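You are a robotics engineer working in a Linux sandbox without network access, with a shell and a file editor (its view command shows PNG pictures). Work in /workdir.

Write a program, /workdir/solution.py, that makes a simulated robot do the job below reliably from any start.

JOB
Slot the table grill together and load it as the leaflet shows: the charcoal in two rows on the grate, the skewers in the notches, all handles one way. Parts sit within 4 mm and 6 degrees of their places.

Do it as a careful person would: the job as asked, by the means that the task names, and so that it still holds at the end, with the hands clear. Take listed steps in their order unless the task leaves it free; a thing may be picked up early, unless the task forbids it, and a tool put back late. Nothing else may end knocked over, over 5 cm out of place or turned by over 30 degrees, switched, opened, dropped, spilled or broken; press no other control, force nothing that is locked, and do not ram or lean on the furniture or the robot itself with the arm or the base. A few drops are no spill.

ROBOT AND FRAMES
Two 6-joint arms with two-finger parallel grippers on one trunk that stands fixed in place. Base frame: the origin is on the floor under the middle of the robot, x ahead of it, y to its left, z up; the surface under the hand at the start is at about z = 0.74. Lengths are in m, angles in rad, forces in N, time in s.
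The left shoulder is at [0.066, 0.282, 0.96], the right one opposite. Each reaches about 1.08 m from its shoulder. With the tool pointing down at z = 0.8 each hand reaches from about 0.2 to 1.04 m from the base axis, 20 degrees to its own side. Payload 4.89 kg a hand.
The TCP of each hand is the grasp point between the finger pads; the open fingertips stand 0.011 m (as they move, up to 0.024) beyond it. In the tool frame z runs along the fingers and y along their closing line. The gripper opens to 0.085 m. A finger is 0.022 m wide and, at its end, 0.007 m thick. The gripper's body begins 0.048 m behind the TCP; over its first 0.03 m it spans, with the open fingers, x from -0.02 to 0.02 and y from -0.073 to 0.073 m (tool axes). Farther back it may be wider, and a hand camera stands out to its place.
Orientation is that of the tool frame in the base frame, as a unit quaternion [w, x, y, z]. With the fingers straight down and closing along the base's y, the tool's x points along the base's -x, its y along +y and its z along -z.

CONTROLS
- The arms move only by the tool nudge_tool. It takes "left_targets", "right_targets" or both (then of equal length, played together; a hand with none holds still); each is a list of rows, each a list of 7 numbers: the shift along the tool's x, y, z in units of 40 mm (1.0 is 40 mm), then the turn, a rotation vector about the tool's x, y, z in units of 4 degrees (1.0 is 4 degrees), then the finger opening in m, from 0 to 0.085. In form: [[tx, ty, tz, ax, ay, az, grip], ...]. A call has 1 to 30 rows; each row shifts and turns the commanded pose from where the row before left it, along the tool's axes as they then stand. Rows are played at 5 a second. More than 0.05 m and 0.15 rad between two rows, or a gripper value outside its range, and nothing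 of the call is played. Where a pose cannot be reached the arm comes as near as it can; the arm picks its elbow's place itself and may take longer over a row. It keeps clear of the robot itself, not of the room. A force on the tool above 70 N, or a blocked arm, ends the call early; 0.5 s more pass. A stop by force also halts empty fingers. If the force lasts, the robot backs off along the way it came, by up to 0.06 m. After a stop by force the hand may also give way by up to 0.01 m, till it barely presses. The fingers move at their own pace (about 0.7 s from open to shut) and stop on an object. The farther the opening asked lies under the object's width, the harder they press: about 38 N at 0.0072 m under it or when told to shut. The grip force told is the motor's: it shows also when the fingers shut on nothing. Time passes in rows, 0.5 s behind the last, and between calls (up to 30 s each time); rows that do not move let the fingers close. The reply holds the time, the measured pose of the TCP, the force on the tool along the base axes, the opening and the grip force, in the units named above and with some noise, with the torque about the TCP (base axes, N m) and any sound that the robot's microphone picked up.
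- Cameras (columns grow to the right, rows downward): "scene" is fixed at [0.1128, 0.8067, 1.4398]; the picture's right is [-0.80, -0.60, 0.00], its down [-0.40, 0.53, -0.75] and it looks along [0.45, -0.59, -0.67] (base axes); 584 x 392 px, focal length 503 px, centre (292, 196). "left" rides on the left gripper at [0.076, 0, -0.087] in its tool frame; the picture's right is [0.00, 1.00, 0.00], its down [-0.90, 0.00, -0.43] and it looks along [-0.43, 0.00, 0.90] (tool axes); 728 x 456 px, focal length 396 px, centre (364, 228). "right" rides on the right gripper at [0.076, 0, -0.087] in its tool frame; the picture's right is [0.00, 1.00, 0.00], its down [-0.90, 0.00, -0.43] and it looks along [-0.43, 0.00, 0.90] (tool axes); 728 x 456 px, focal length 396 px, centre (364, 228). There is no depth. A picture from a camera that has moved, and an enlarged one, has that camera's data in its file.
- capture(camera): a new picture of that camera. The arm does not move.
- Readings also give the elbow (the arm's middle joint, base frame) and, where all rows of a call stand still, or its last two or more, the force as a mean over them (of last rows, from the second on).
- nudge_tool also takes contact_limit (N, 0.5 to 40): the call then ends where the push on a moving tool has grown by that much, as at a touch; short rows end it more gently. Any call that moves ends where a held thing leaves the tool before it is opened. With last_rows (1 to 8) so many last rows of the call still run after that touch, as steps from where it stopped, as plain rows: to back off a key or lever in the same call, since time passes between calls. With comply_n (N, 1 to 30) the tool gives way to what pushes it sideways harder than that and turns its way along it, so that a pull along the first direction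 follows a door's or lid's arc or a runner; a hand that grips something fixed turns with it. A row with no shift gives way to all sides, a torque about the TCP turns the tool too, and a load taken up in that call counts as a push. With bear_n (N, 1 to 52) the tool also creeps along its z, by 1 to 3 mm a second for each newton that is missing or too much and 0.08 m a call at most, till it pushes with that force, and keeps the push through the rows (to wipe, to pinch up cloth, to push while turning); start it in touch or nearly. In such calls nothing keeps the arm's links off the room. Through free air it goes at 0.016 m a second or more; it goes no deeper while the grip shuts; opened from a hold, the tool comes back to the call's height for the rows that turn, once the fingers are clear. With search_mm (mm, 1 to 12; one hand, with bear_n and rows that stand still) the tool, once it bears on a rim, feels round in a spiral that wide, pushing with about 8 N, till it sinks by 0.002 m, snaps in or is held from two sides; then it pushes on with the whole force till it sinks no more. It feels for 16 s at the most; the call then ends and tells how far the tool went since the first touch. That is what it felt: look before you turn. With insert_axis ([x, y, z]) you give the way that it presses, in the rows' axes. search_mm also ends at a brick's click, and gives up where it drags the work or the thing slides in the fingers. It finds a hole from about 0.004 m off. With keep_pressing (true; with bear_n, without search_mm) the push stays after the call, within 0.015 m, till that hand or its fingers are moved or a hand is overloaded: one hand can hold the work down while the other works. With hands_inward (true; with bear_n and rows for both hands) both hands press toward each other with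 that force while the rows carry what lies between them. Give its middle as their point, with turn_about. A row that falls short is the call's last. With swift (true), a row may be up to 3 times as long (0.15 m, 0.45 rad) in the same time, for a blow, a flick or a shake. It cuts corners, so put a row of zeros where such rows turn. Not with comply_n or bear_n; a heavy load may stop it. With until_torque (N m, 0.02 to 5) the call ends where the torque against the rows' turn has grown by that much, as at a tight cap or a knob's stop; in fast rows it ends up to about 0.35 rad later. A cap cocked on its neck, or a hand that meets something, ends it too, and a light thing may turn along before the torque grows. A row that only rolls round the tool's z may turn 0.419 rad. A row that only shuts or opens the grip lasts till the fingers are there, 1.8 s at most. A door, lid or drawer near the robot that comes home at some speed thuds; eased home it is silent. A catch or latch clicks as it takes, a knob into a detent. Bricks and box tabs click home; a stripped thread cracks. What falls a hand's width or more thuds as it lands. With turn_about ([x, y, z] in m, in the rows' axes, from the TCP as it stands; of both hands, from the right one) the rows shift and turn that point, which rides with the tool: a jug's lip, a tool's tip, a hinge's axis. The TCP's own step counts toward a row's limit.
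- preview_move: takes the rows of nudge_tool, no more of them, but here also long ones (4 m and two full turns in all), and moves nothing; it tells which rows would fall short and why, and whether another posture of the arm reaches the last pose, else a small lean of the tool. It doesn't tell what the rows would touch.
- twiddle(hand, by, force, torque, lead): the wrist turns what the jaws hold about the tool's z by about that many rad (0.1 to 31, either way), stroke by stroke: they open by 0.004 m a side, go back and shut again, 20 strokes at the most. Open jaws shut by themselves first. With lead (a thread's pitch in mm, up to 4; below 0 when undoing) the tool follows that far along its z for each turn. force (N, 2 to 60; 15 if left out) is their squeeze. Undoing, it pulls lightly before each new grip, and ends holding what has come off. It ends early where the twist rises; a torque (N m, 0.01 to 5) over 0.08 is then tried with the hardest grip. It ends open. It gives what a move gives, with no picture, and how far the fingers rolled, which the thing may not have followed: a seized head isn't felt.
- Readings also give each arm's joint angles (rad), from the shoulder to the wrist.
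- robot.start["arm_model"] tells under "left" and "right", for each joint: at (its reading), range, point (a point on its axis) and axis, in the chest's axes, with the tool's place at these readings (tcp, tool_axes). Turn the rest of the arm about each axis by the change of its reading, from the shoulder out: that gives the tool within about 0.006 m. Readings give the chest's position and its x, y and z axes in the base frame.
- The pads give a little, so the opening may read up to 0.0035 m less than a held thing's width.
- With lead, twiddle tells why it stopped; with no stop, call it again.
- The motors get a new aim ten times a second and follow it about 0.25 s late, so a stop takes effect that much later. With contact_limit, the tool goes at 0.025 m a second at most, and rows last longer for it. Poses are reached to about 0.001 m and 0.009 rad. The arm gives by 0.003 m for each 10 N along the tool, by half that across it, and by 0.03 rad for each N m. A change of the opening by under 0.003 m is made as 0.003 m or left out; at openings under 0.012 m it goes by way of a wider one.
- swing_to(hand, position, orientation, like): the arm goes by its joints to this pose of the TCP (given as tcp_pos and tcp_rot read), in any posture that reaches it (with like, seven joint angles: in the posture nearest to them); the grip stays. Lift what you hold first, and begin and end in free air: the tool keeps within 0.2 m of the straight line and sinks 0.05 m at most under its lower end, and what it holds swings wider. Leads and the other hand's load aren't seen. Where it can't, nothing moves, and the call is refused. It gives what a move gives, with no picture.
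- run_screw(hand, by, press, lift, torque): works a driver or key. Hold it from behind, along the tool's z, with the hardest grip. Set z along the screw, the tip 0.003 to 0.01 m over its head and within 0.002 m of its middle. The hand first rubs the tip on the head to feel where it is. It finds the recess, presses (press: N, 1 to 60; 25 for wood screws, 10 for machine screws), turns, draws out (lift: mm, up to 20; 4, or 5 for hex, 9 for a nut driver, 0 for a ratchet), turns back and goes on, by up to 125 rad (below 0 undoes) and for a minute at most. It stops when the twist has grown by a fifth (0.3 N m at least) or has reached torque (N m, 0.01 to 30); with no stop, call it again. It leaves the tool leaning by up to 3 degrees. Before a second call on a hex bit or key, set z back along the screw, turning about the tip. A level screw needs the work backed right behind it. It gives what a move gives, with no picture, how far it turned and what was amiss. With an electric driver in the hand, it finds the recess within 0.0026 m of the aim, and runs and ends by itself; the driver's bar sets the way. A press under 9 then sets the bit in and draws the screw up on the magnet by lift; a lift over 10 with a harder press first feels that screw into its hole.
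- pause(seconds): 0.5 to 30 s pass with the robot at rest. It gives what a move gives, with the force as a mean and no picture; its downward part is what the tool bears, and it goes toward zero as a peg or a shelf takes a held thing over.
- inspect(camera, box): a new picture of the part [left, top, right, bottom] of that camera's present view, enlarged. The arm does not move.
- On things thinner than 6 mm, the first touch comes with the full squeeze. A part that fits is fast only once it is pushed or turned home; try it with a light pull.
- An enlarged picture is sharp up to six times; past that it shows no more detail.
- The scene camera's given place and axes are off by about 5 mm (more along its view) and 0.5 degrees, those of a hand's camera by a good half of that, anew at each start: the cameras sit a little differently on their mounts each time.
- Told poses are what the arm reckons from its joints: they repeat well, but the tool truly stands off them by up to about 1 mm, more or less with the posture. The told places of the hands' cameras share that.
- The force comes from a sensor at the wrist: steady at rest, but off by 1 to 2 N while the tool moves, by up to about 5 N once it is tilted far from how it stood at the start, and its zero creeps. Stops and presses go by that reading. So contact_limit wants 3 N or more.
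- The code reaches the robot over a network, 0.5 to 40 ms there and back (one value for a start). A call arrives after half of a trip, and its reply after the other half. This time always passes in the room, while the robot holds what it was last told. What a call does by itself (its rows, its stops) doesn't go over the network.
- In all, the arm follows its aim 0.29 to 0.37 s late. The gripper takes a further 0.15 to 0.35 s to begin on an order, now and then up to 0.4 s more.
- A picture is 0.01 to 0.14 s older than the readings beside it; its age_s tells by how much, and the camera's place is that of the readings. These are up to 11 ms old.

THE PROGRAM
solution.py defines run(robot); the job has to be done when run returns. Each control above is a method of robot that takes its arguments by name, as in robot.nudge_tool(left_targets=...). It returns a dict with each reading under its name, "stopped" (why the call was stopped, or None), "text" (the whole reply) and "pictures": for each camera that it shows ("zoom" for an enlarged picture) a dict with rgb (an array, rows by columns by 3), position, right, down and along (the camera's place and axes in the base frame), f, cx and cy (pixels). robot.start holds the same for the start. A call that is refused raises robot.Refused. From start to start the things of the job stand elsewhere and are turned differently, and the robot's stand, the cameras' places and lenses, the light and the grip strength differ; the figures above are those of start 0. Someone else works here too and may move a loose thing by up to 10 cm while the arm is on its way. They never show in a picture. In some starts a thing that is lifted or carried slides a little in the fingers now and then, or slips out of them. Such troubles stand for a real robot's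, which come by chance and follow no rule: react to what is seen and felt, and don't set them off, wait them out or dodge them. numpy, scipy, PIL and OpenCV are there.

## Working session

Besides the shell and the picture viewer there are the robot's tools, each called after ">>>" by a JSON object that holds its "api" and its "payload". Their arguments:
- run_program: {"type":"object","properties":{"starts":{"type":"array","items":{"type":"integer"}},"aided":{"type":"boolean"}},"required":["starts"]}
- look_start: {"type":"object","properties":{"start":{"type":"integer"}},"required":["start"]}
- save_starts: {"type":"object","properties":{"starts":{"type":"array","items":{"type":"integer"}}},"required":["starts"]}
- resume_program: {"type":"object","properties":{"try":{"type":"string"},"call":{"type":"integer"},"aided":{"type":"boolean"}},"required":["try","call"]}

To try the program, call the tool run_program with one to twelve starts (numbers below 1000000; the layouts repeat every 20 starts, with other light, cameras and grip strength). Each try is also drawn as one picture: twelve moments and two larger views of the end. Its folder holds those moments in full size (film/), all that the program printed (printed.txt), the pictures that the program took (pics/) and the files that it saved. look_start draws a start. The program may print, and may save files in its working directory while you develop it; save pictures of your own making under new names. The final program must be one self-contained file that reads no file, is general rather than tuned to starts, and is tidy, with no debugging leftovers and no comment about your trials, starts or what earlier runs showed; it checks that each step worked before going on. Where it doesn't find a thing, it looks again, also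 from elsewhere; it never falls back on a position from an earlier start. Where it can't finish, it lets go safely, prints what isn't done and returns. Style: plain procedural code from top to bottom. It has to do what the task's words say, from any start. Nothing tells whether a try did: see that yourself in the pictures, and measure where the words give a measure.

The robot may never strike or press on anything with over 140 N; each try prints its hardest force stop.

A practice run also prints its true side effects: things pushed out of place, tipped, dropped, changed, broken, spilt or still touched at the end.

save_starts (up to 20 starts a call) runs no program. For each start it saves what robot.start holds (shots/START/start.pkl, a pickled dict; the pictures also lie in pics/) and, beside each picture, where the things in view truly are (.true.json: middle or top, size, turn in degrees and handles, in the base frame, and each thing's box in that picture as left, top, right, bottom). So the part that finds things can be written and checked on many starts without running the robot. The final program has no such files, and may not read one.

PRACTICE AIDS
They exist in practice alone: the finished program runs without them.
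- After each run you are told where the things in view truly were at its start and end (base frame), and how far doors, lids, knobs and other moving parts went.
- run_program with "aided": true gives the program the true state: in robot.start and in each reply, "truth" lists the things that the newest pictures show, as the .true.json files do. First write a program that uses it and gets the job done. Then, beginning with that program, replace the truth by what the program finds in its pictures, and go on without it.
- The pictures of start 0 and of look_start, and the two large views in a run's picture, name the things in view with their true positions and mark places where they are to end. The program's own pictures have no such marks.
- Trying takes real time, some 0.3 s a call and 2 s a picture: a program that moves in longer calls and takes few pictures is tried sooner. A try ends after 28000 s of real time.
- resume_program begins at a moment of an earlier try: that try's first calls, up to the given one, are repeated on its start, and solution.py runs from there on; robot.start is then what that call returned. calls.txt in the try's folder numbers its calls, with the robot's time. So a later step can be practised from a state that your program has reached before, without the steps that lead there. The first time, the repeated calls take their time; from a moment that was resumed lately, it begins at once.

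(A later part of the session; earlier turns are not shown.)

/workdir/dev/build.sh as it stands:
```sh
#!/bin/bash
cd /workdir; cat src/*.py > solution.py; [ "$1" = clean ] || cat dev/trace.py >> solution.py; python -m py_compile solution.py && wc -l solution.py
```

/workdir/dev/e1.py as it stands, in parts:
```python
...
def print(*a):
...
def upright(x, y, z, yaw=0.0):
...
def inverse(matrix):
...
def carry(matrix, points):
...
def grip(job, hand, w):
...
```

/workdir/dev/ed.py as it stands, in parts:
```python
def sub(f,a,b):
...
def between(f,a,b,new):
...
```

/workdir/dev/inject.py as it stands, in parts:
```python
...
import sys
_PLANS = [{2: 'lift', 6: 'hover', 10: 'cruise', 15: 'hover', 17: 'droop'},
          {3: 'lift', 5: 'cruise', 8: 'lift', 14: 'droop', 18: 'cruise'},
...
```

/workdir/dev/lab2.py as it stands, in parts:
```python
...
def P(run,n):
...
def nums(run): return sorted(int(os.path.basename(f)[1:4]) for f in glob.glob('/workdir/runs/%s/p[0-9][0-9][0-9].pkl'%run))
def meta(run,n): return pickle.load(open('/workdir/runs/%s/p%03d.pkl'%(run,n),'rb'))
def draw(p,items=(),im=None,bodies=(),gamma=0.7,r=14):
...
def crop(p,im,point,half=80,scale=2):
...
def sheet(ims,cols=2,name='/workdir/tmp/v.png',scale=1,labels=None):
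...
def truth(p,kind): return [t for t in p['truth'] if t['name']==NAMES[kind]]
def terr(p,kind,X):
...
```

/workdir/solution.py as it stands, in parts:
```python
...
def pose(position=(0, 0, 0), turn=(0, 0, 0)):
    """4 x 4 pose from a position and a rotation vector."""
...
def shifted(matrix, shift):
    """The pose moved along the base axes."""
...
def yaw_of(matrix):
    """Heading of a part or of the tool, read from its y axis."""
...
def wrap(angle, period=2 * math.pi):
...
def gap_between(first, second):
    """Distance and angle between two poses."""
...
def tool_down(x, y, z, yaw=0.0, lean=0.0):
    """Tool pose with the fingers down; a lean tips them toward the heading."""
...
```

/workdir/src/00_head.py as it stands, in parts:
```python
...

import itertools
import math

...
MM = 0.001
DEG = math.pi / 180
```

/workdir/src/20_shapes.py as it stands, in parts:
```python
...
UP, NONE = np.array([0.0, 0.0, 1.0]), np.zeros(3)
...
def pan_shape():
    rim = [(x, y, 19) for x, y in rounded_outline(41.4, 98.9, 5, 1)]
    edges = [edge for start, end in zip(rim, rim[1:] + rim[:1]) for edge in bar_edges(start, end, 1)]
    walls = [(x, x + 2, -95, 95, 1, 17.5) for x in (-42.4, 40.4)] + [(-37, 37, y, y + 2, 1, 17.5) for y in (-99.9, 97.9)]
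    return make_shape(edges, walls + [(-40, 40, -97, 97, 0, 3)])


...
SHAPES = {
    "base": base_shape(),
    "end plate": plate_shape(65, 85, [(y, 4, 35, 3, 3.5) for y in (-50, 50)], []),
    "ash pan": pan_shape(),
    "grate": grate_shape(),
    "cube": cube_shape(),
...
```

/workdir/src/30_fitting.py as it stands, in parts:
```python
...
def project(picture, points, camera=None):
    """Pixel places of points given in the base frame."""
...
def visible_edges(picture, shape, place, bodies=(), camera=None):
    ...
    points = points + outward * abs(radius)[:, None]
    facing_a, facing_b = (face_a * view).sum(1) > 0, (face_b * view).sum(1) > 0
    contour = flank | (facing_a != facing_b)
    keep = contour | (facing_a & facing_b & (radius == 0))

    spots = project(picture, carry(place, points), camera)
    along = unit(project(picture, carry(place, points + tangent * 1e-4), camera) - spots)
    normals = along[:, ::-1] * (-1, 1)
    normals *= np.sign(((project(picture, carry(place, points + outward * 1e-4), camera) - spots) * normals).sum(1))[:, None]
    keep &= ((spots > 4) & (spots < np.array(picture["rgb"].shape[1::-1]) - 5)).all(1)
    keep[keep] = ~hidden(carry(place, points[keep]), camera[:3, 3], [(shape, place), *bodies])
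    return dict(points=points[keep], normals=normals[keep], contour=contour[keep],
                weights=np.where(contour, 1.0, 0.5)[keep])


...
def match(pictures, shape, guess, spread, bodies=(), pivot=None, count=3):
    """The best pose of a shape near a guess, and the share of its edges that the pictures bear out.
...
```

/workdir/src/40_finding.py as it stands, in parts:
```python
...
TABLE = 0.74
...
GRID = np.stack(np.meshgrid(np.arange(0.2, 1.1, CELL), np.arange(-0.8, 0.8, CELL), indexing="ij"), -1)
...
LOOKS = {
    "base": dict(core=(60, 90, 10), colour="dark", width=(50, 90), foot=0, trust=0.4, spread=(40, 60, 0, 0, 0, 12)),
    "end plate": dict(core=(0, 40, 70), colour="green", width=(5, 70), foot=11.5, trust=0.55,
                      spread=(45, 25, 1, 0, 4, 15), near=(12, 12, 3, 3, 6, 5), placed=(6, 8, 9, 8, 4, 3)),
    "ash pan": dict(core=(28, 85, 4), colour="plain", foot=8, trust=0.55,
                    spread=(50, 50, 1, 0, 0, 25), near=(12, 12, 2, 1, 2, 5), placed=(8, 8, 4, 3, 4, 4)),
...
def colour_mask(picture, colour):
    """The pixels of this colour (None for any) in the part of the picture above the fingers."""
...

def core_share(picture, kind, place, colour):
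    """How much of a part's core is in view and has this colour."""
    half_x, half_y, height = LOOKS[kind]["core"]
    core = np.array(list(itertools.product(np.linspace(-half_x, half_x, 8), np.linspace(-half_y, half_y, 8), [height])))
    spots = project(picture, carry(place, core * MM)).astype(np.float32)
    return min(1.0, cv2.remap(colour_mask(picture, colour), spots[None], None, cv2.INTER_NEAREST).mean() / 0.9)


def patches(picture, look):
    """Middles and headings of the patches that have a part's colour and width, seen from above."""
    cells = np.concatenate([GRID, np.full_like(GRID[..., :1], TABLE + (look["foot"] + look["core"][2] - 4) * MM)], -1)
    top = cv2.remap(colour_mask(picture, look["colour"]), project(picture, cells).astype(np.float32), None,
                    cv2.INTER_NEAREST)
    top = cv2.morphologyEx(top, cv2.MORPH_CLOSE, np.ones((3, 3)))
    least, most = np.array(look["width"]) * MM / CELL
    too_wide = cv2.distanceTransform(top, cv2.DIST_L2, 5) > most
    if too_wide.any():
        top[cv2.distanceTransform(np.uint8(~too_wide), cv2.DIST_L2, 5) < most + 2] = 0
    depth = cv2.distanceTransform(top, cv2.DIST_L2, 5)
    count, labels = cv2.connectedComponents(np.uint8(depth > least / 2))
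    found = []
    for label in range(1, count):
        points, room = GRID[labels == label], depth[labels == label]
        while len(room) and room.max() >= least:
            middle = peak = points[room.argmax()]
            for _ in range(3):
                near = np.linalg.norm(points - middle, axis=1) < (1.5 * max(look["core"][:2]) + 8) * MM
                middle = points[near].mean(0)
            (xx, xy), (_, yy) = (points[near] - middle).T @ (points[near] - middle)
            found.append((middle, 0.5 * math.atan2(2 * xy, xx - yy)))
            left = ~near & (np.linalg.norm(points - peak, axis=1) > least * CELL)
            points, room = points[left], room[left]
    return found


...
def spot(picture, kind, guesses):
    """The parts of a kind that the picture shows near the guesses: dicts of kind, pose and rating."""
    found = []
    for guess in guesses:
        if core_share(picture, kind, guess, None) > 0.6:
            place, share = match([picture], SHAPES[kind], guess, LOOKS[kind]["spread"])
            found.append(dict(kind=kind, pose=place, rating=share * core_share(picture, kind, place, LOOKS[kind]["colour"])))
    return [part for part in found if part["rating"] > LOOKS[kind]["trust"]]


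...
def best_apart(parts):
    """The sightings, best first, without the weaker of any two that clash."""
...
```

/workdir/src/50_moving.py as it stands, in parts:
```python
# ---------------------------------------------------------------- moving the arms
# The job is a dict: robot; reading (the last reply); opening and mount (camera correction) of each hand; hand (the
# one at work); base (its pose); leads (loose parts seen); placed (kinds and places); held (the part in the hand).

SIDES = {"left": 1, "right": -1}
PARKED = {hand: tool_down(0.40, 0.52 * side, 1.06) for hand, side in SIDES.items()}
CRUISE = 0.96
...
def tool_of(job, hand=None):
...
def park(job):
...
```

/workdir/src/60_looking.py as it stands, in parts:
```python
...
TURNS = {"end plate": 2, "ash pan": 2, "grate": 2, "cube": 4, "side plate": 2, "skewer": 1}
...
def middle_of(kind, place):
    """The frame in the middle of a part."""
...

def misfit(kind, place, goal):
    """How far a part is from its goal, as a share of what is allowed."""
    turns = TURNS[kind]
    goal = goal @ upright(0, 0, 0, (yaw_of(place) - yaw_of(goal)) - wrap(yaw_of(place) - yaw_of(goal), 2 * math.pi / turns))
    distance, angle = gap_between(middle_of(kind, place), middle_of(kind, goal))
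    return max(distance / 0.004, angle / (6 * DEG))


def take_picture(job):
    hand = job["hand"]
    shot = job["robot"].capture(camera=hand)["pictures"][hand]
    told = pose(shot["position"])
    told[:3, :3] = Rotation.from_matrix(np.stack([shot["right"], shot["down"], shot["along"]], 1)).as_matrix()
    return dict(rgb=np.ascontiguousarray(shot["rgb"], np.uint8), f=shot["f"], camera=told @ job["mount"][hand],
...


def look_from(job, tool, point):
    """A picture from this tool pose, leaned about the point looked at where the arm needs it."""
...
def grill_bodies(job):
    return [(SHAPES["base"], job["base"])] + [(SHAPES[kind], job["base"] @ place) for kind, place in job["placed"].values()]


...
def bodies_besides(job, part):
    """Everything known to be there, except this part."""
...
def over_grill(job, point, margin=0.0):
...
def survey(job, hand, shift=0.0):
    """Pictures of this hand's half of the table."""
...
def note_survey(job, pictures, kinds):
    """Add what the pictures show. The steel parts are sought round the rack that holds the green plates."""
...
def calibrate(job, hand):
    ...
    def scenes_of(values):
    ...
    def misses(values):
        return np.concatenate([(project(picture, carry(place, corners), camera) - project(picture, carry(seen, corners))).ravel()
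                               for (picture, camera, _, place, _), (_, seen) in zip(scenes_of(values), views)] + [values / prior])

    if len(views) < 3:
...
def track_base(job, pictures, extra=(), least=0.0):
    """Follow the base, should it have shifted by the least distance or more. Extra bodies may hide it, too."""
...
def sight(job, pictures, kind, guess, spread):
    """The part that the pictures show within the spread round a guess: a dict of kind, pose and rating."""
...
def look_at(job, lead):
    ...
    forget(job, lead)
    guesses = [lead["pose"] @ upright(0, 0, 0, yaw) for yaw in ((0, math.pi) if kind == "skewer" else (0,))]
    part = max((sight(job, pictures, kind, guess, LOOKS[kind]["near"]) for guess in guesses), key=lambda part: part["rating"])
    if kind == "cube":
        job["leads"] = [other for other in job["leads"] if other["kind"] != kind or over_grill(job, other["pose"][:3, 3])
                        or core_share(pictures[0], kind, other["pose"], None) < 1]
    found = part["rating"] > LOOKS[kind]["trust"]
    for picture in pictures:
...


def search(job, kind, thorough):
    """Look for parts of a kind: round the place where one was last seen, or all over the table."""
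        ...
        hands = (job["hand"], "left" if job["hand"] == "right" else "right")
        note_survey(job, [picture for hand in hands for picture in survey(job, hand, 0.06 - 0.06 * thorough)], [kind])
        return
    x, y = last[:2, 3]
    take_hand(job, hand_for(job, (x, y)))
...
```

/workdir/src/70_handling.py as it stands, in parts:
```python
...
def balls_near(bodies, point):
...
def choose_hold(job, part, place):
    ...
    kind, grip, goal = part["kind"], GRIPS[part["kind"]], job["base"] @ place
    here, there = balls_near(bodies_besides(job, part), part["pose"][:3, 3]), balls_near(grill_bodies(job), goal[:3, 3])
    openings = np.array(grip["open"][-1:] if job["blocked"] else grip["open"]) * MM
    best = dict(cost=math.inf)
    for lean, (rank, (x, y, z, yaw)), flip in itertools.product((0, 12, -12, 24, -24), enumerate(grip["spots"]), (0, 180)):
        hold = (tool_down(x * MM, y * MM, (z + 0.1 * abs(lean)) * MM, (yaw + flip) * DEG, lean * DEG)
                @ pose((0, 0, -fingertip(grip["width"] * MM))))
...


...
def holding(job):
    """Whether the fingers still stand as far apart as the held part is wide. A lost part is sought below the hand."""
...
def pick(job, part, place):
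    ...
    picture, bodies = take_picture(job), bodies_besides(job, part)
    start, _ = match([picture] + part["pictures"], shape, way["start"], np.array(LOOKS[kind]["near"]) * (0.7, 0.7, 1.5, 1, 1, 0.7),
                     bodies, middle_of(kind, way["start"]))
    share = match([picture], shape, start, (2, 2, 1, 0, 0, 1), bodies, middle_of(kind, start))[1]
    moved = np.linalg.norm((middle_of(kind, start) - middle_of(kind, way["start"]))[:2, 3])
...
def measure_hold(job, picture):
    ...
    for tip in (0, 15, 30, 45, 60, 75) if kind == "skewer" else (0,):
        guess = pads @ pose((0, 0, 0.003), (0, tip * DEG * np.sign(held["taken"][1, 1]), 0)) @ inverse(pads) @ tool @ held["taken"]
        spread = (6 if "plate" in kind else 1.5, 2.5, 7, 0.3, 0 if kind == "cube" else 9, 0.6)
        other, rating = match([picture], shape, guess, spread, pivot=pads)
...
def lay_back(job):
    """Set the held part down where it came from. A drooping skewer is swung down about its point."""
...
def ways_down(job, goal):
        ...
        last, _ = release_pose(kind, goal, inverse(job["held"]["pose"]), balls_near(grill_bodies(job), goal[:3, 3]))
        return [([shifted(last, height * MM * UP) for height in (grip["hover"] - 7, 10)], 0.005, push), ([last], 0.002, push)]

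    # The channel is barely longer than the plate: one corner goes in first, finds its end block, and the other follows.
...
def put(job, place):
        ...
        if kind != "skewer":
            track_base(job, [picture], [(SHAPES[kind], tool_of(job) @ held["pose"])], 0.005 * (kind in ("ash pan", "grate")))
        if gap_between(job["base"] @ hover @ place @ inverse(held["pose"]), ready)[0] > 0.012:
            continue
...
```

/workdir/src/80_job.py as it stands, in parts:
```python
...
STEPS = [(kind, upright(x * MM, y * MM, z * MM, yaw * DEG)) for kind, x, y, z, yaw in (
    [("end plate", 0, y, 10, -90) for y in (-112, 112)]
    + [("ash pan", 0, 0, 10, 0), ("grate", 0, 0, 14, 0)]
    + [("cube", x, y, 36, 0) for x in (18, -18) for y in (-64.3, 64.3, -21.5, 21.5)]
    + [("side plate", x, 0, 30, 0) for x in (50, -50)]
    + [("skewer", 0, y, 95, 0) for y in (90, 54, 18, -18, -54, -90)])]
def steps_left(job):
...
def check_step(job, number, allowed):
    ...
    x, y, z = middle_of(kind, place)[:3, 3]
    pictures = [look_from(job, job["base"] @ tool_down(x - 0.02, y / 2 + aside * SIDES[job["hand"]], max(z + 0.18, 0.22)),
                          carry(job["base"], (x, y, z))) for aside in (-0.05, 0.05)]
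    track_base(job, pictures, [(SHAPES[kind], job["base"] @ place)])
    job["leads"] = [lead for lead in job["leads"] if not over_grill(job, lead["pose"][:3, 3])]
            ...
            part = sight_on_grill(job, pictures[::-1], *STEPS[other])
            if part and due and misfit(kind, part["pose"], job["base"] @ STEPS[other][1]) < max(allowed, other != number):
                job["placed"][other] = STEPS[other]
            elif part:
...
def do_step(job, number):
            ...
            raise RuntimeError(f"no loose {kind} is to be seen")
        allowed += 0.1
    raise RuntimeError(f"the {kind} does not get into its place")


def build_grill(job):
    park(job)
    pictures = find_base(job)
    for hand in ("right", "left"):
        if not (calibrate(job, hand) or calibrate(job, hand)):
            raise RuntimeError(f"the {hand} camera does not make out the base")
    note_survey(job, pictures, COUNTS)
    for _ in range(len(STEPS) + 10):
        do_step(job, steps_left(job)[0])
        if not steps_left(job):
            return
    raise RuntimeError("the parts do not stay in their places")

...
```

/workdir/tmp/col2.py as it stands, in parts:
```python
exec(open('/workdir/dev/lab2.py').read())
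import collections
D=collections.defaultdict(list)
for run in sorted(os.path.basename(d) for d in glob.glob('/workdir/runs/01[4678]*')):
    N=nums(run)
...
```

```bash
cd /workdir && cat > tmp/a1.py <<'E'
exec(open('/workdir/dev/lab2.py').read())
ims=[];lab=[]
for run in ['019_start229','019_start231','019_start235','019_start223']:
    N=nums(run); 
    best=[]
    for n in N[-60:] if run!='019_start223' else range(89,112):
        m=meta(run,n)
        B=m['job']['base']
        for t in truth(m,'cube'):
            c=np.array(t['centre']); g=carry(inverse(B),c)/MM
            if abs(c[2]-0.788)>0.006 and (run!='019_start223' or t['tilt']>100):
                p=dict(m,rgb=np.zeros((456,728,3)))
                u=project(p,c)
                if 40<u[0]<690 and 40<u[1]<330: best.append((np.linalg.norm(m['camera'][:3,3]-c),n,c,t['yaw'],t['tilt'],g))
    best.sort(key=lambda b:b[0]); print(run,[(b[1],(b[2]*1000).round(),b[3],b[4],b[5].round()) for b in best[:2]],len(best))
    for b in best[:2]+best[len(best)//2:][:2]:
        p=P(run,b[1]); ims.append(crop(p,draw(p),b[2],60,2)); lab.append('%s p%d'%(run[-3:],b[1]))
sheet(ims,4,labels=lab)
E
python tmp/a1.py
```

```text
019_start229 [(74, array([630.,   4., 823.]), -92.0, 0, array([19., 22., 83.])), (89, array([592., -38., 820.]), -2.0, 0, array([-17., -21.,  80.]))] 53
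019_start231 [(87, array([743., -54., 821.]), -180.0, 0, array([-18., -20.,  81.])), (82, array([744.,  31., 822.]), 0.0, 0, array([-17.,  65.,  82.]))] 44
019_start235 [(84, array([600.,   2., 820.]), -92.0, 0, array([-18., -21.,  80.])), (69, array([639.,  42., 817.]), 87.0, 0, array([19., 21., 77.]))] 57
019_start223 [(111, array([519.,  53., 758.]), -86.0, 136, array([-86.,  76.,  18.])), (90, array([519.,  53., 758.]), -86.0, 136, array([-86.,  76.,  18.]))] 11
```

```bash
cd /workdir && cat > tmp/a1.py <<'E'
exec(open('/workdir/dev/lab2.py').read())
ims=[];lab=[]
for run in ['019_start229','019_start231','019_start235','019_start223']:
    N=nums(run); 
    best=[]
    for n in N[-40:] if run!='019_start223' else range(89,112):
        m=meta(run,n)
        B=m['job']['base']
        for t in truth(m,'cube'):
            c=np.array(t['centre']); g=carry(inverse(B),c)/MM
            if c[2]<0.775 and (run!='019_start223' or t['tilt']>100):
                p=dict(m,rgb=np.zeros((456,728,3)))
                u=project(p,c)
                if 40<u[0]<690 and 40<u[1]<330: best.append((np.linalg.norm(m['camera'][:3,3]-c),n,c,t['yaw'],t['tilt'],g))
    best.sort(key=lambda b:b[0]); print(run,[(b[1],(b[2]*1000).round(),b[3],b[4],b[5].round()) for b in best[:1]],[b[1] for b in best])
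    for b in best[:2]+best[len(best)//2:][:2]:
        p=P(run,b[1]); ims.append(crop(p,draw(p),b[2],60,2)); lab.append('%s p%d'%(run[-3:],b[1]))
sheet(ims,4,labels=lab)
E
python tmp/a1.py
```

```text
019_start229 [(89, array([548., -31., 762.]), -92.0, 180, array([-61., -15.,  22.]))] [89, 128, 91, 90, 127, 101, 124, 109, 116, 125, 102, 117, 110, 126, 118, 119]
019_start231 [(125, array([565.,  71., 760.]), -153.0, 78, array([-195.,  106.,   20.]))] [125, 114, 107, 115, 91, 99, 108, 122, 90, 100, 123, 116, 110, 124, 101, 109]
019_start235 [(84, array([528., -60., 758.]), -42.0, 23, array([-87., -86.,  18.]))] [84, 85, 122, 86, 123, 89, 88, 104, 111, 87, 112, 96, 105, 119, 97, 120, 113, 121, 98, 106]
019_start223 [(111, array([519.,  53., 758.]), -86.0, 136, array([-86.,  76.,  18.]))] [111, 90, 94, 89, 93, 92, 109, 91, 110, 101, 102]
```

View /workdir/tmp/v.png

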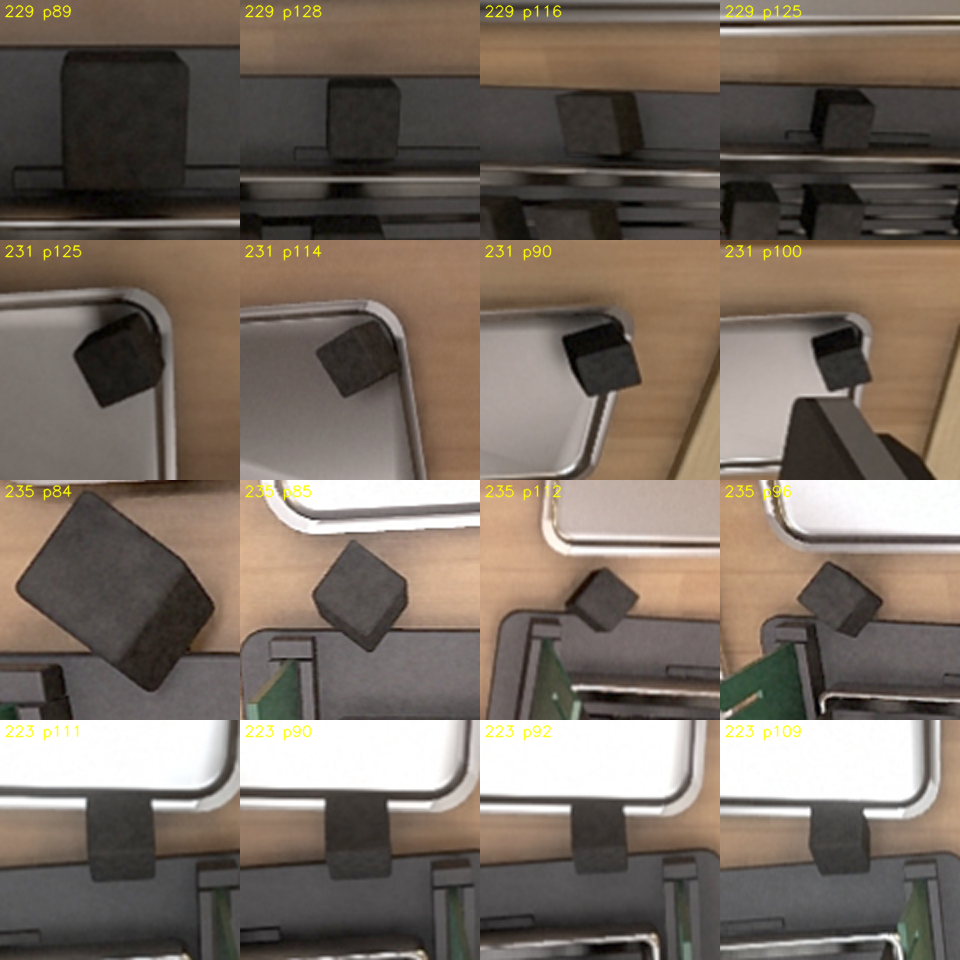

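```bash
cd /workdir && cat > tmp/a2.py <<'E'
exec(open('/workdir/dev/lab2.py').read())
def strays(job,p):
    cells=GRID[::10,::10].reshape(-1,2)
    uv=project(p,np.c_[cells,np.full(len(cells),TABLE+0.028)]).astype(np.float32)
    dark=cv2.remap(colour_mask(p,'dark'),uv[None],None,cv2.INTER_NEAREST)[0]>0
    out=[]; bodies=grill_bodies(job); k=0
    for c in cells[dark]:
        g=upright(*c,TABLE+0.007)
        if (abs(carry(inverse(job['base']),g[:3,3])[:2])<(0.05,0.125)).all(): continue
        k+=1
        place,share=match([p],SHAPES['cube'],g,(11,11,4,35,35,45),bodies,middle_of('cube',g))
        out.append(dict(kind='cube',pose=place,rating=share*core_share(p,'cube',place,'dark')))
    return best_apart(out),k
for run,ns in [('019_start229',(90,91,101,109)),('019_start231',(90,91,99,107)),('019_start235',(86,87,88,96,104)),('019_start223',(92,93,101,109))]:
    for n in ns:
        p=P(run,n); job=p['job']; t=time.time(); o,k=strays(job,p)
        print(run[-3:],n,k,'%.1fs'%(time.time()-t),end=' ')
        for l in o[:3]:
            e=terr(p,'cube',l['pose']); print('| %.2f'%l['rating'],(carry(inverse(job['base']),middle_of('cube',l['pose'])[:3,3])/MM).round(),'t%.0f'%(math.acos(min(1,l['pose'][2,2]))/DEG),e if e is not None else '',end=' ')
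        print()
E
python tmp/a2.py
```

```text
229 90 32 1.6s | 0.73 [-63. -16.  21.] t4 [ -1.1   0.4  -1.5   0.5 180. ] | 0.65 [-65.  91.  19.] t9  | 0.63 [-63.  12.  20.] t15  
229 91 35 1.8s | 0.75 [-63. -16.  21.] t4 [ -1.4   0.4  -1.5  -0.4 180. ] | 0.68 [-63.  12.  19.] t18  | 0.53 [-65.  79.  20.] t8  
229 101 35 1.9s | 0.81 [-61. -15.  20.] t0 [ -0.    0.9  -2.4  -0.7 180. ] | 0.69 [-65.  13.  20.] t15  | 0.64 [  14. -185.   19.] t36  
229 109 34 1.7s | 0.74 [-60. -15.  20.] t2 [  1.1   0.4  -1.5   1.2 180. ] | 0.61 [-63.  17.  19.] t23  | 0.56 [-65. -41.  19.] t14  
231 90 18 1.1s | 0.53 [-214.   91.   20.] t26  | 0.47 [-291. -357.   19.] t23  | 0.44 [-345. -388.   20.] t29  
231 91 21 1.1s | 0.87 [-195.  107.   19.] t13 [ 0.   1.2 -1.3  1.3 78. ] | 0.51 [-273. -356.   19.] t11  | 0.24 [-271. -391.   18.] t35  
231 99 19 1.0s | 0.68 [-197.  107.   19.] t10 [-1.6  0.4 -0.5 -4.  78. ] | 0.46 [-301. -329.   20.] t2  | 0.42 [-296. -364.   20.] t35  
231 107 6 0.5s | 0.87 [-195.  106.   20.] t9 [-0.1 -0.3 -0.4  0.9 78. ] | 0.46 [-277. -167.   20.] t37  | 0.34 [-132. -200.   18.] t25  
235 86 36 1.8s | 0.55 [-54. -89.  20.] t1  | 0.53 [-65. -25.  20.] t7  | 0.52 [-64.  88.  19.] t8  
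235 87 18 0.9s | 0.50 [-265. -289.   19.] t23  | 0.50 [-263. -327.   19.] t26  | 0.45 [-285. -300.   20.] t32  
235 88 24 1.3s | 0.60 [-66.   4.  20.] t13  | 0.57 [-66.  88.  19.] t17  | 0.55 [ -64. -116.   20.] t3  
235 96 33 1.6s | 0.71 [-62. 118.  20.] t18  | 0.64 [-65. -24.  20.] t11  | 0.57 [-66.  89.  19.] t26  
235 104 25 1.2s | 0.63 [-62. 108.  19.] t16  | 0.59 [-64. -29.  20.] t14  | 0.58 [-87. -86.  20.] t25 [-0.1  0.6  1.8  1.  23. ] 
223 92 36 1.8s | 0.81 [-88.  76.  20.] t20 [ -2.5  -0.    1.8   0.7 136. ] | 0.66 [ -66. -111.   19.] t24  | 0.65 [-62. 120.  20.] t14  
223 93 42 2.3s | 0.87 [-87.  76.  20.] t26 [ -0.6  -0.1   2.    0.5 136. ] | 0.71 [52. 93. 19.] t3  | 0.64 [-60. 118.  20.] t20  
223 101 54 2.5s | 0.88 [-88.  75.  19.] t41 [ -1.8  -0.9   1.4  -1.2 136. ] | 0.64 [  -5. -183.   19.] t37  | 0.61 [ -62. -120.   20.] t14  
223 109 45 2.1s | 0.96 [39. 56. 18.] t26  | 0.82 [-87.  77.  20.] t29 [ -1.4   0.8   1.7  -0.3 136. ] | 0.64 [50. 91. 19.] t11  
```

```bash
cd /workdir && cat > tmp/a2.py <<'E'
exec(open('/workdir/dev/lab2.py').read())
def strays(job,pics):
    cells=GRID[::10,::10].reshape(-1,2); pts=np.c_[cells,np.full(len(cells),TABLE+0.022)]
    seen=[];dark=[]
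    for p in pics:
        uv=project(p,pts).astype(np.float32)[None]
        seen.append(cv2.remap(colour_mask(p,None),uv,None,cv2.INTER_NEAREST)[0]>0); dark.append(cv2.remap(colour_mask(p,'dark'),uv,None,cv2.INTER_NEAREST)[0]>0)
    seen=np.array(seen);dark=np.array(dark)
    out=[]; bodies=grill_bodies(job); k=0
    for i in np.flatnonzero((dark.sum(0)>=2)&(dark.sum(0)>0.6*seen.sum(0))):
        g=upright(*cells[i],TABLE+0.007)
        if (abs(carry(inverse(job['base']),g[:3,3])[:2])<(0.05,0.125)).all(): continue
        k+=1
        V=sorted([p for p,d in zip(pics,dark[:,i]) if d],key=lambda p:np.linalg.norm(p['camera'][:3,3]-pts[i]))[:3]
        place,share=match(V,SHAPES['cube'],g,(11,11,4,35,35,45),bodies,middle_of('cube',g))
        out.append(dict(kind='cube',pose=place,rating=share*core_share(V[0],'cube',place,'dark')))
    return best_apart(out),k
for run,ns in [('019_start229',range(95,111)),('019_start229',range(111,127)),('019_start231',range(94,110)),('019_start231',range(110,126)),('019_start235',range(90,106)),('019_start235',range(106,122)),('019_start223',range(95,111))]:
        pics=[P(run,n) for n in ns]; p=pics[6]; job=p['job']; t=time.time(); o,k=strays(job,pics)
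        T=dict(truth=sum([q['truth'] for q in pics],[]))
        print(run[-3:],k,'%.1fs'%(time.time()-t),end=' ')
        for l in o[:3]:
            e=terr(T,'cube',l['pose']); print('| %.2f'%l['rating'],(carry(inverse(job['base']),middle_of('cube',l['pose'])[:3,3])/MM).round(),'t%.0f'%(math.acos(min(1,l['pose'][2,2]))/DEG),e if e is not None else '',end=' ')
        print()
E
python tmp/a2.py
```

```text
229 45 7.6s | 0.77 [-61. -15.  22.] t4 [  0.1   0.2  -0.2   0.8 180. ] | 0.54 [ 63. -89.  21.] t40  | 0.51 [-64. 123.  20.] t6  
229 36 5.9s | 0.70 [-62. -15.  22.] t1 [ -0.7   0.5  -0.3   0.1 180. ] | 0.47 [-58. 125.  18.] t22  | 0.47 [-63.  20.  20.] t5  
231 43 7.6s | 0.86 [-195.  106.   19.] t12 [-0.1 -0.1 -0.6  1.  78. ] | 0.66 [58. 91. 19.] t22  | 0.62 [ 58. -32.  18.] t33  
231 40 5.7s | 0.81 [-195.  106.   20.] t11 [-0.4  0.1  0.   2.1 78. ] | 0.60 [ 56. -31.  19.] t32  | 0.57 [50. 78. 20.] t3  
235 42 6.5s | 0.61 [189. -18.  22.] t21  | 0.53 [ 55. 120.  18.] t4  | 0.49 [-61.  29.  18.] t8  
235 39 5.6s | 0.57 [-62. 124.  18.] t3  | 0.53 [191. -13.  21.] t32  | 0.52 [56. 89. 17.] t12  
223 59 10.1s | 0.76 [-87.  76.  17.] t30 [ -1.5   0.2  -1.2  -0.4 136. ] | 0.57 [213. -11.  19.] t24  | 0.54 [ 250. -109.   17.] t38  
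```

```bash
cd /workdir && python - <<'E'
s=open('tmp/a2.py').read()
s=s.replace("place,share=match(V,SHAPES['cube'],g,(11,11,4,35,35,45),bodies,middle_of('cube',g))","place,share=max((match(V,SHAPES['cube'],g@upright(0,0,0,y*DEG),(11,11,3,25,25,23),bodies,middle_of('cube',g)) for y in (0,45)),key=lambda r:r[1])")
s=s.replace("dark.sum(0)>0.6*seen.sum(0)","dark.sum(0)>0.5*seen.sum(0)")
open('tmp/a2.py','w').write(s)
E
python tmp/a2.py; cat > tmp/a3.py <<'E'
exec(open('/workdir/dev/lab2.py').read())
ims=[]
for n in (85,96,104,105):
    p=P('019_start235',n); c=np.array([0.528,-0.060,0.758])
    ims+= [crop(p,draw(p),c,50,2),crop(p,np.dstack([colour_mask(p,'dark')*255]*3),c,50,2)]
sheet(ims,4)
E
python tmp/a3.py
```

```text
229 48 11.6s | 0.77 [-61. -15.  21.] t3 [  0.    0.2  -0.5   0.1 180. ] | 0.52 [-64. 122.  20.] t6  | 0.52 [ 63. -92.  20.] t6  
229 42 11.0s | 0.70 [-62. -15.  22.] t1 [ -0.6   0.5  -0.4   0.1 180. ] | 0.51 [-63. -38.  20.] t8  | 0.48 [ -64. -120.   19.] t20  
231 45 11.3s | 0.86 [-195.  106.   19.] t12 [-0.1 -0.1 -0.6  0.7 78. ] | 0.64 [55. 89. 19.] t6  | 0.63 [ 58. -25.  19.] t19  
231 47 11.5s | 0.81 [-196.  106.   20.] t11 [-0.4  0.1  0.1  2.4 78. ] | 0.59 [ 55. -10.  19.] t27  | 0.57 [50. 78. 20.] t4  
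235 45 11.3s | 0.90 [-86. -86.  18.] t22 [ 0.2  0.7 -0.1  0.4 23. ] | 0.57 [190. -14.  20.] t22  | 0.52 [ -59. -123.   19.] t10  
235 39 10.3s | 0.92 [-86. -86.  18.] t22 [ 0.6  0.7 -0.   0.3 23. ] | 0.60 [ 61. 124.  18.] t4  | 0.53 [192. -14.  20.] t29  
223 62 14.7s | 0.80 [-87.  76.  17.] t37 [ -1.2   0.2  -0.7  -1.  136. ] | 0.57 [213. -13.  19.] t22  | 0.52 [ 249. -107.   19.] t32  
```

View /workdir/tmp/v.png

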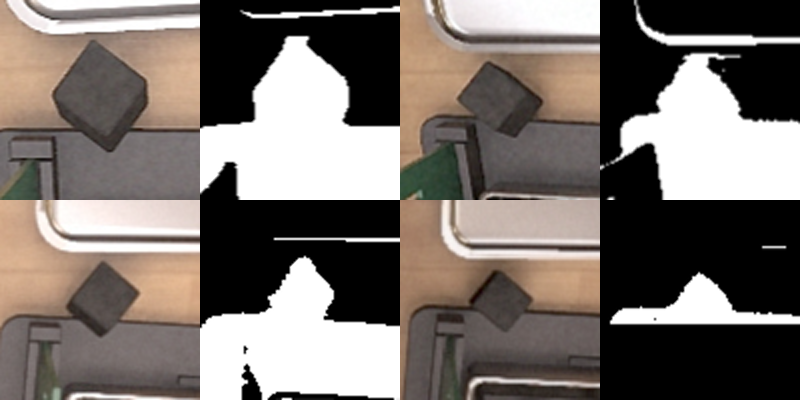

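```bash
cd /workdir && mkdir -p snap/019 && cp src/*.py snap/019/ && cat dev/ed.py && awk 'length>120{print FILENAME":"FNR": "length}' src/*.py
```

```text
def sub(f,a,b):
    f='/workdir/src/'+f if not f.startswith('/') else f
    s=open(f).read(); assert s.count(a)==1,(f,s.count(a),a[:60]); open(f,'w').write(s.replace(a,b))
def between(f,a,b,new):
    f='/workdir/src/'+f if not f.startswith('/') else f
    s=open(f).read(); i=s.index(a); j=s.index(b,i+1) if b else len(s); open(f,'w').write(s[:i]+new+s[j:])
src/20_shapes.py:89: 121
src/30_fitting.py:61: 125
src/40_finding.py:101: 125
src/60_looking.py:19: 124
src/60_looking.py:48: 124
src/60_looking.py:128: 129
src/60_looking.py:129: 130
src/60_looking.py:182: 126
src/60_looking.py:184: 121
src/70_handling.py:56: 123
src/70_handling.py:133: 131
src/70_handling.py:171: 131
src/70_handling.py:206: 126
src/70_handling.py:233: 125
src/80_job.py:37: 122
src/80_job.py:46: 122
```

```bash
cd /workdir && python - <<'E'
exec(open('dev/ed.py').read())
sub('20_shapes.py','''    walls = [(x, x + 2, -95, 95, 1, 17.5) for x in (-42.4, 40.4)] + [(-37, 37, y, y + 2, 1, 17.5) for y in (-99.9, 97.9)]
''','''    walls = [(x, x + 2, -95, 95, 1, 17.5) for x in (-42.4, 40.4)]
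    walls += [(-37, 37, y, y + 2, 1, 17.5) for y in (-99.9, 97.9)]
''')
sub('30_fitting.py','''    normals *= np.sign(((project(picture, carry(place, points + outward * 1e-4), camera) - spots) * normals).sum(1))[:, None]
''','''    outside = project(picture, carry(place, points + outward * 1e-4), camera)
    normals *= np.sign(((outside - spots) * normals).sum(1))[:, None]
''')
between('40_finding.py','def core_share','    top = cv2.morphologyEx','''def colour_at(picture, colour, points):
    """For a table of points: 1 where the point is in view and has this colour, else 0."""
    return cv2.remap(colour_mask(picture, colour), project(picture, points).astype(np.float32), None, cv2.INTER_NEAREST)


def grid_at(height):
    """Points all over the table, this many mm above it."""
    return np.concatenate([GRID, np.full_like(GRID[..., :1], TABLE + height * MM)], -1)


def core_share(picture, kind, place, colour):
    """How much of a part's core is in view and has this colour."""
    half_x, half_y, height = LOOKS[kind]["core"]
    core = np.array([[(x, y, height) for x in np.linspace(-half_x, half_x, 8)] for y in np.linspace(-half_y, half_y, 8)])
    return min(1.0, colour_at(picture, colour, carry(place, core * MM)).mean() / 0.9)


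def patches(picture, look):
    """Middles and headings of the patches that have a part's colour and width, seen from above."""
    top = colour_at(picture, look["colour"], grid_at(look["foot"] + look["core"][2] - 4))
''')
sub('40_finding.py','''    core = np.array([[(x, y, height) for x in np.linspace(-half_x, half_x, 8)] for y in np.linspace(-half_y, half_y, 8)])
''','''    steps = np.linspace(-1, 1, 8)
    core = np.array([[(x * half_x, y * half_y, height) for x in steps] for y in steps])
''')
sub('40_finding.py','''            found.append(dict(kind=kind, pose=place, rating=share * core_share(picture, kind, place, LOOKS[kind]["colour"])))
''','''            rating = share * core_share(picture, kind, place, LOOKS[kind]["colour"])
            found.append(dict(kind=kind, pose=place, rating=rating))
''')
between('50_moving.py','# The job is a dict','SIDES =','''# The job is a dict: robot; reading (the last reply); opening and mount (camera correction) of each hand; hand (the
# one at work); base and rack (their poses); leads (loose parts seen); last seen (a pose for each kind); placed (kind
# and place of each step that is done); blocked (grips that met something); held (the part in the hand).

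''')
between('60_looking.py','def misfit','def take_picture','''def misfit(kind, place, goal):
    """How far a part is from its goal, as a share of what is allowed. The angle keeps a margin for misreading."""
    turned = yaw_of(place) - yaw_of(goal)
    goal = goal @ upright(0, 0, 0, turned - wrap(turned, 2 * math.pi / TURNS[kind]))
    distance, angle = gap_between(middle_of(kind, place), middle_of(kind, goal))
    return max(distance / 0.004, angle / (4.5 * DEG))


''')
sub('60_looking.py','''    return [(SHAPES["base"], job["base"])] + [(SHAPES[kind], job["base"] @ place) for kind, place in job["placed"].values()]
''','''    parts = [("base", np.eye(4)), *job["placed"].values()]
    return [(SHAPES[kind], job["base"] @ place) for kind, place in parts]
''')
sub('60_looking.py','''        return np.concatenate([(project(picture, carry(place, corners), camera) - project(picture, carry(seen, corners))).ravel()
                               for (picture, camera, _, place, _), (_, seen) in zip(scenes_of(values), views)] + [values / prior])
''','''        gaps = [project(picture, carry(place, corners), camera) - project(picture, carry(seen, corners))
                for (picture, camera, _, place, _), (_, seen) in zip(scenes_of(values), views)]
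        return np.append(gaps, values / prior)
''')
sub('60_looking.py','''    part = max((sight(job, pictures, kind, guess, LOOKS[kind]["near"]) for guess in guesses), key=lambda part: part["rating"])
    if kind == "cube":
        job["leads"] = [other for other in job["leads"] if other["kind"] != kind or over_grill(job, other["pose"][:3, 3])
                        or core_share(pictures[0], kind, other["pose"], None) < 1]
''','''    sightings = [sight(job, pictures, kind, guess, LOOKS[kind]["near"]) for guess in guesses]
    part = max(sightings, key=lambda sighting: sighting["rating"])
    if kind == "cube":
        job["leads"] = [other for other in job["leads"]
                        if other["kind"] != kind or over_grill(job, other["pose"][:3, 3])
                        or core_share(pictures[0], kind, other["pose"], None) < 1]
''')
sub('60_looking.py','''def search(job, kind, thorough):''','''def note_fallen_cubes(job, pictures):
    """Add the cubes that lean on something or lie on the base: each dark place is tried in its nearest views."""
    points, bodies = grid_at(22)[::10, ::10], grill_bodies(job)
    seen, dark = (np.array([colour_at(picture, colour, points).ravel() for picture in pictures]).T
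                  for colour in (None, "dark"))
    for point, sights, hits in zip(points.reshape(-1, 3), seen, dark):
        if hits.sum() <= max(1, sights.sum() / 2) or over_grill(job, point, (-0.025, -0.01)):
            continue
        views = sorted(itertools.compress(pictures, hits), key=lambda view: math.dist(view["camera"][:3, 3], point))[:3]
        for yaw in (0, 45 * DEG):
            guess = upright(*point[:2], TABLE + 7 * MM, yaw)
            place, share = match(views, SHAPES["cube"], guess, (11, 11, 3, 25, 25, 23), bodies, middle_of("cube", guess))
            rating = share * core_share(views[0], "cube", place, "dark")
            if rating > LOOKS["cube"]["trust"]:
                job["leads"] = best_apart(job["leads"] + [dict(kind="cube", pose=place, rating=rating)])


def search(job, kind, thorough):''')
sub('60_looking.py','''        note_survey(job, [picture for hand in hands for picture in survey(job, hand, 0.06 - 0.06 * thorough)], [kind])
        return
''','''        pictures = [picture for hand in hands for picture in survey(job, hand, 0.06 - 0.06 * thorough)]
        note_survey(job, pictures, [kind])
        if kind == "cube":
            note_fallen_cubes(job, pictures)
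        return
''')
sub('60_looking.py','''            place, share = match(views, SHAPES["cube"], guess, (11, 11, 3, 25, 25, 23), bodies, middle_of("cube", guess))
''','''            spread, pivot = (11, 11, 3, 25, 25, 23), middle_of("cube", guess)
            place, share = match(views, SHAPES["cube"], guess, spread, bodies, pivot)
''')
sub('70_handling.py','''    here, there = balls_near(bodies_besides(job, part), part["pose"][:3, 3]), balls_near(grill_bodies(job), goal[:3, 3])
''','''    here = balls_near(bodies_besides(job, part), part["pose"][:3, 3])
    there = balls_near(grill_bodies(job), goal[:3, 3])
''')
sub('70_handling.py','''    for lean, (rank, (x, y, z, yaw)), flip in itertools.product((0, 12, -12, 24, -24), enumerate(grip["spots"]), (0, 180)):
''','''    choices = itertools.product((0, 12, -12, 24, -24), enumerate(grip["spots"]), (0, 180))
    for lean, (rank, (x, y, z, yaw)), flip in choices:
''')
sub('70_handling.py','''    start, _ = match([picture] + part["pictures"], shape, way["start"], np.array(LOOKS[kind]["near"]) * (0.7, 0.7, 1.5, 1, 1, 0.7),
                     bodies, middle_of(kind, way["start"]))
''','''    spread = np.array(LOOKS[kind]["near"]) * (0.7, 0.7, 1.5, 1, 1, 0.7)
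    start, _ = match([picture] + part["pictures"], shape, way["start"], spread, bodies, middle_of(kind, way["start"]))
''')
sub('70_handling.py','''        guess = pads @ pose((0, 0, 0.003), (0, tip * DEG * np.sign(held["taken"][1, 1]), 0)) @ inverse(pads) @ tool @ held["taken"]
''','''        slide = pose((0, 0, 0.003), (0, tip * DEG * np.sign(held["taken"][1, 1]), 0))
        guess = pads @ slide @ inverse(pads) @ tool @ held["taken"]
''')
sub('70_handling.py','''        return [([shifted(last, height * MM * UP) for height in (grip["hover"] - 7, 10)], 0.005, push), ([last], 0.002, push)]
''','''        above = [shifted(last, height * MM * UP) for height in (grip["hover"] - 7, 10)]
        return [(above, 0.005, push), ([last], 0.002, push)]
''')
sub('70_handling.py','''            track_base(job, [picture], [(SHAPES[kind], tool_of(job) @ held["pose"])], 0.005 * (kind in ("ash pan", "grate")))
''','''            least = 0.005 if kind in ("ash pan", "grate") else 0.0
            track_base(job, [picture], [(SHAPES[kind], tool_of(job) @ held["pose"])], least)
''')
sub('80_job.py','''    pictures = [look_from(job, job["base"] @ tool_down(x - 0.02, y / 2 + aside * SIDES[job["hand"]], max(z + 0.18, 0.22)),
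                          carry(job["base"], (x, y, z))) for aside in (-0.05, 0.05)]
''','''    views = [tool_down(x - 0.02, y / 2 + aside * SIDES[job["hand"]], max(z + 0.18, 0.22)) for aside in (-0.05, 0.05)]
    pictures = [look_from(job, job["base"] @ view, carry(job["base"], (x, y, z))) for view in views]
''')
sub('80_job.py','''            if part and due and misfit(kind, part["pose"], job["base"] @ STEPS[other][1]) < max(allowed, other != number):
''','''            limit = allowed if other == number else 1.0
            if part and due and misfit(kind, part["pose"], job["base"] @ STEPS[other][1]) < limit:
''')
sub('80_job.py','''        allowed += 0.1
''','''        allowed = min(1.0, allowed + 0.1)
''')
between('80_job.py','''    try:
        build_grill(job)''',None,'''    try:
        build_grill(job)
    except Exception as trouble:
        left = collections.Counter(STEPS[number][0] for number in steps_left(job))
        print(f"Stopped: {trouble}. Not in place:", ", ".join(f"{count} x {kind}" for kind, count in left.items()))
    try:
        if holding(job):
            lay_back(job)
        park(job)
    except (RuntimeError, robot.Refused) as trouble:
        print(f"The hand is not parked: {trouble}")
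''')
sub('00_head.py','import itertools\n','import collections\nimport itertools\n')
E
awk 'length>120{print FILENAME":"FNR": "length}' src/*.py; dev/build.sh; python -m pyflakes src/../solution.py 2>&1 | head
```

```text
1360 solution.py
python3.13: No module named pyflakes
```

```bash
cd /workdir && cat > tmp/a2.py <<'E'
exec(open('/workdir/dev/lab2.py').read())
for run,ns in [('019_start229',range(95,111)),('019_start231',range(94,110)),('019_start235',range(90,106)),('019_start223',range(95,111))]:
        pics=[P(run,n) for n in ns]; job=pics[6]['job']; job['leads']=[]; t=time.time(); note_fallen_cubes(job,pics)
        T=dict(truth=sum([q['truth'] for q in pics],[]))
        print(run[-3:],'%.1fs'%(time.time()-t),[(round(l['rating'],2),terr(T,'cube',l['pose'])) for l in job['leads']])
E
python tmp/a2.py
python - <<'E'
s=open('/workdir/dev/inject.py').read()
i=s.index('_PLANS ='); j=s.index('_I =')
s=s[:i]+"_PLANS = [{7: 'midway', 9: 'cruise'}, {7: 'midway', 10: 'cruise'}, {7: 'midway', 11: 'cruise'}, {7: 'midway', 8: 'cruise'}]\n"+s[j:]
open('/workdir/dev/inject2.py','w').write(s)
E
dev/build.sh && cat dev/inject2.py >> solution.py && python -m py_compile solution.py
```

```text
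229 11.0s [(np.float64(0.77), array([  0. ,   0.2,  -0.5,   0.1, 180. ]))]
231 11.5s [(np.float64(0.86), array([-0.1, -0. , -0.7,  1.2, 78. ]))]
235 11.2s [(np.float64(0.9), array([ 0.2,  0.7, -0.1,  0.4, 23. ]))]
223 14.2s [(np.float64(0.8), array([ -1.2,   0.2,  -0.7,  -1. , 136. ]))]
1360 solution.py
```

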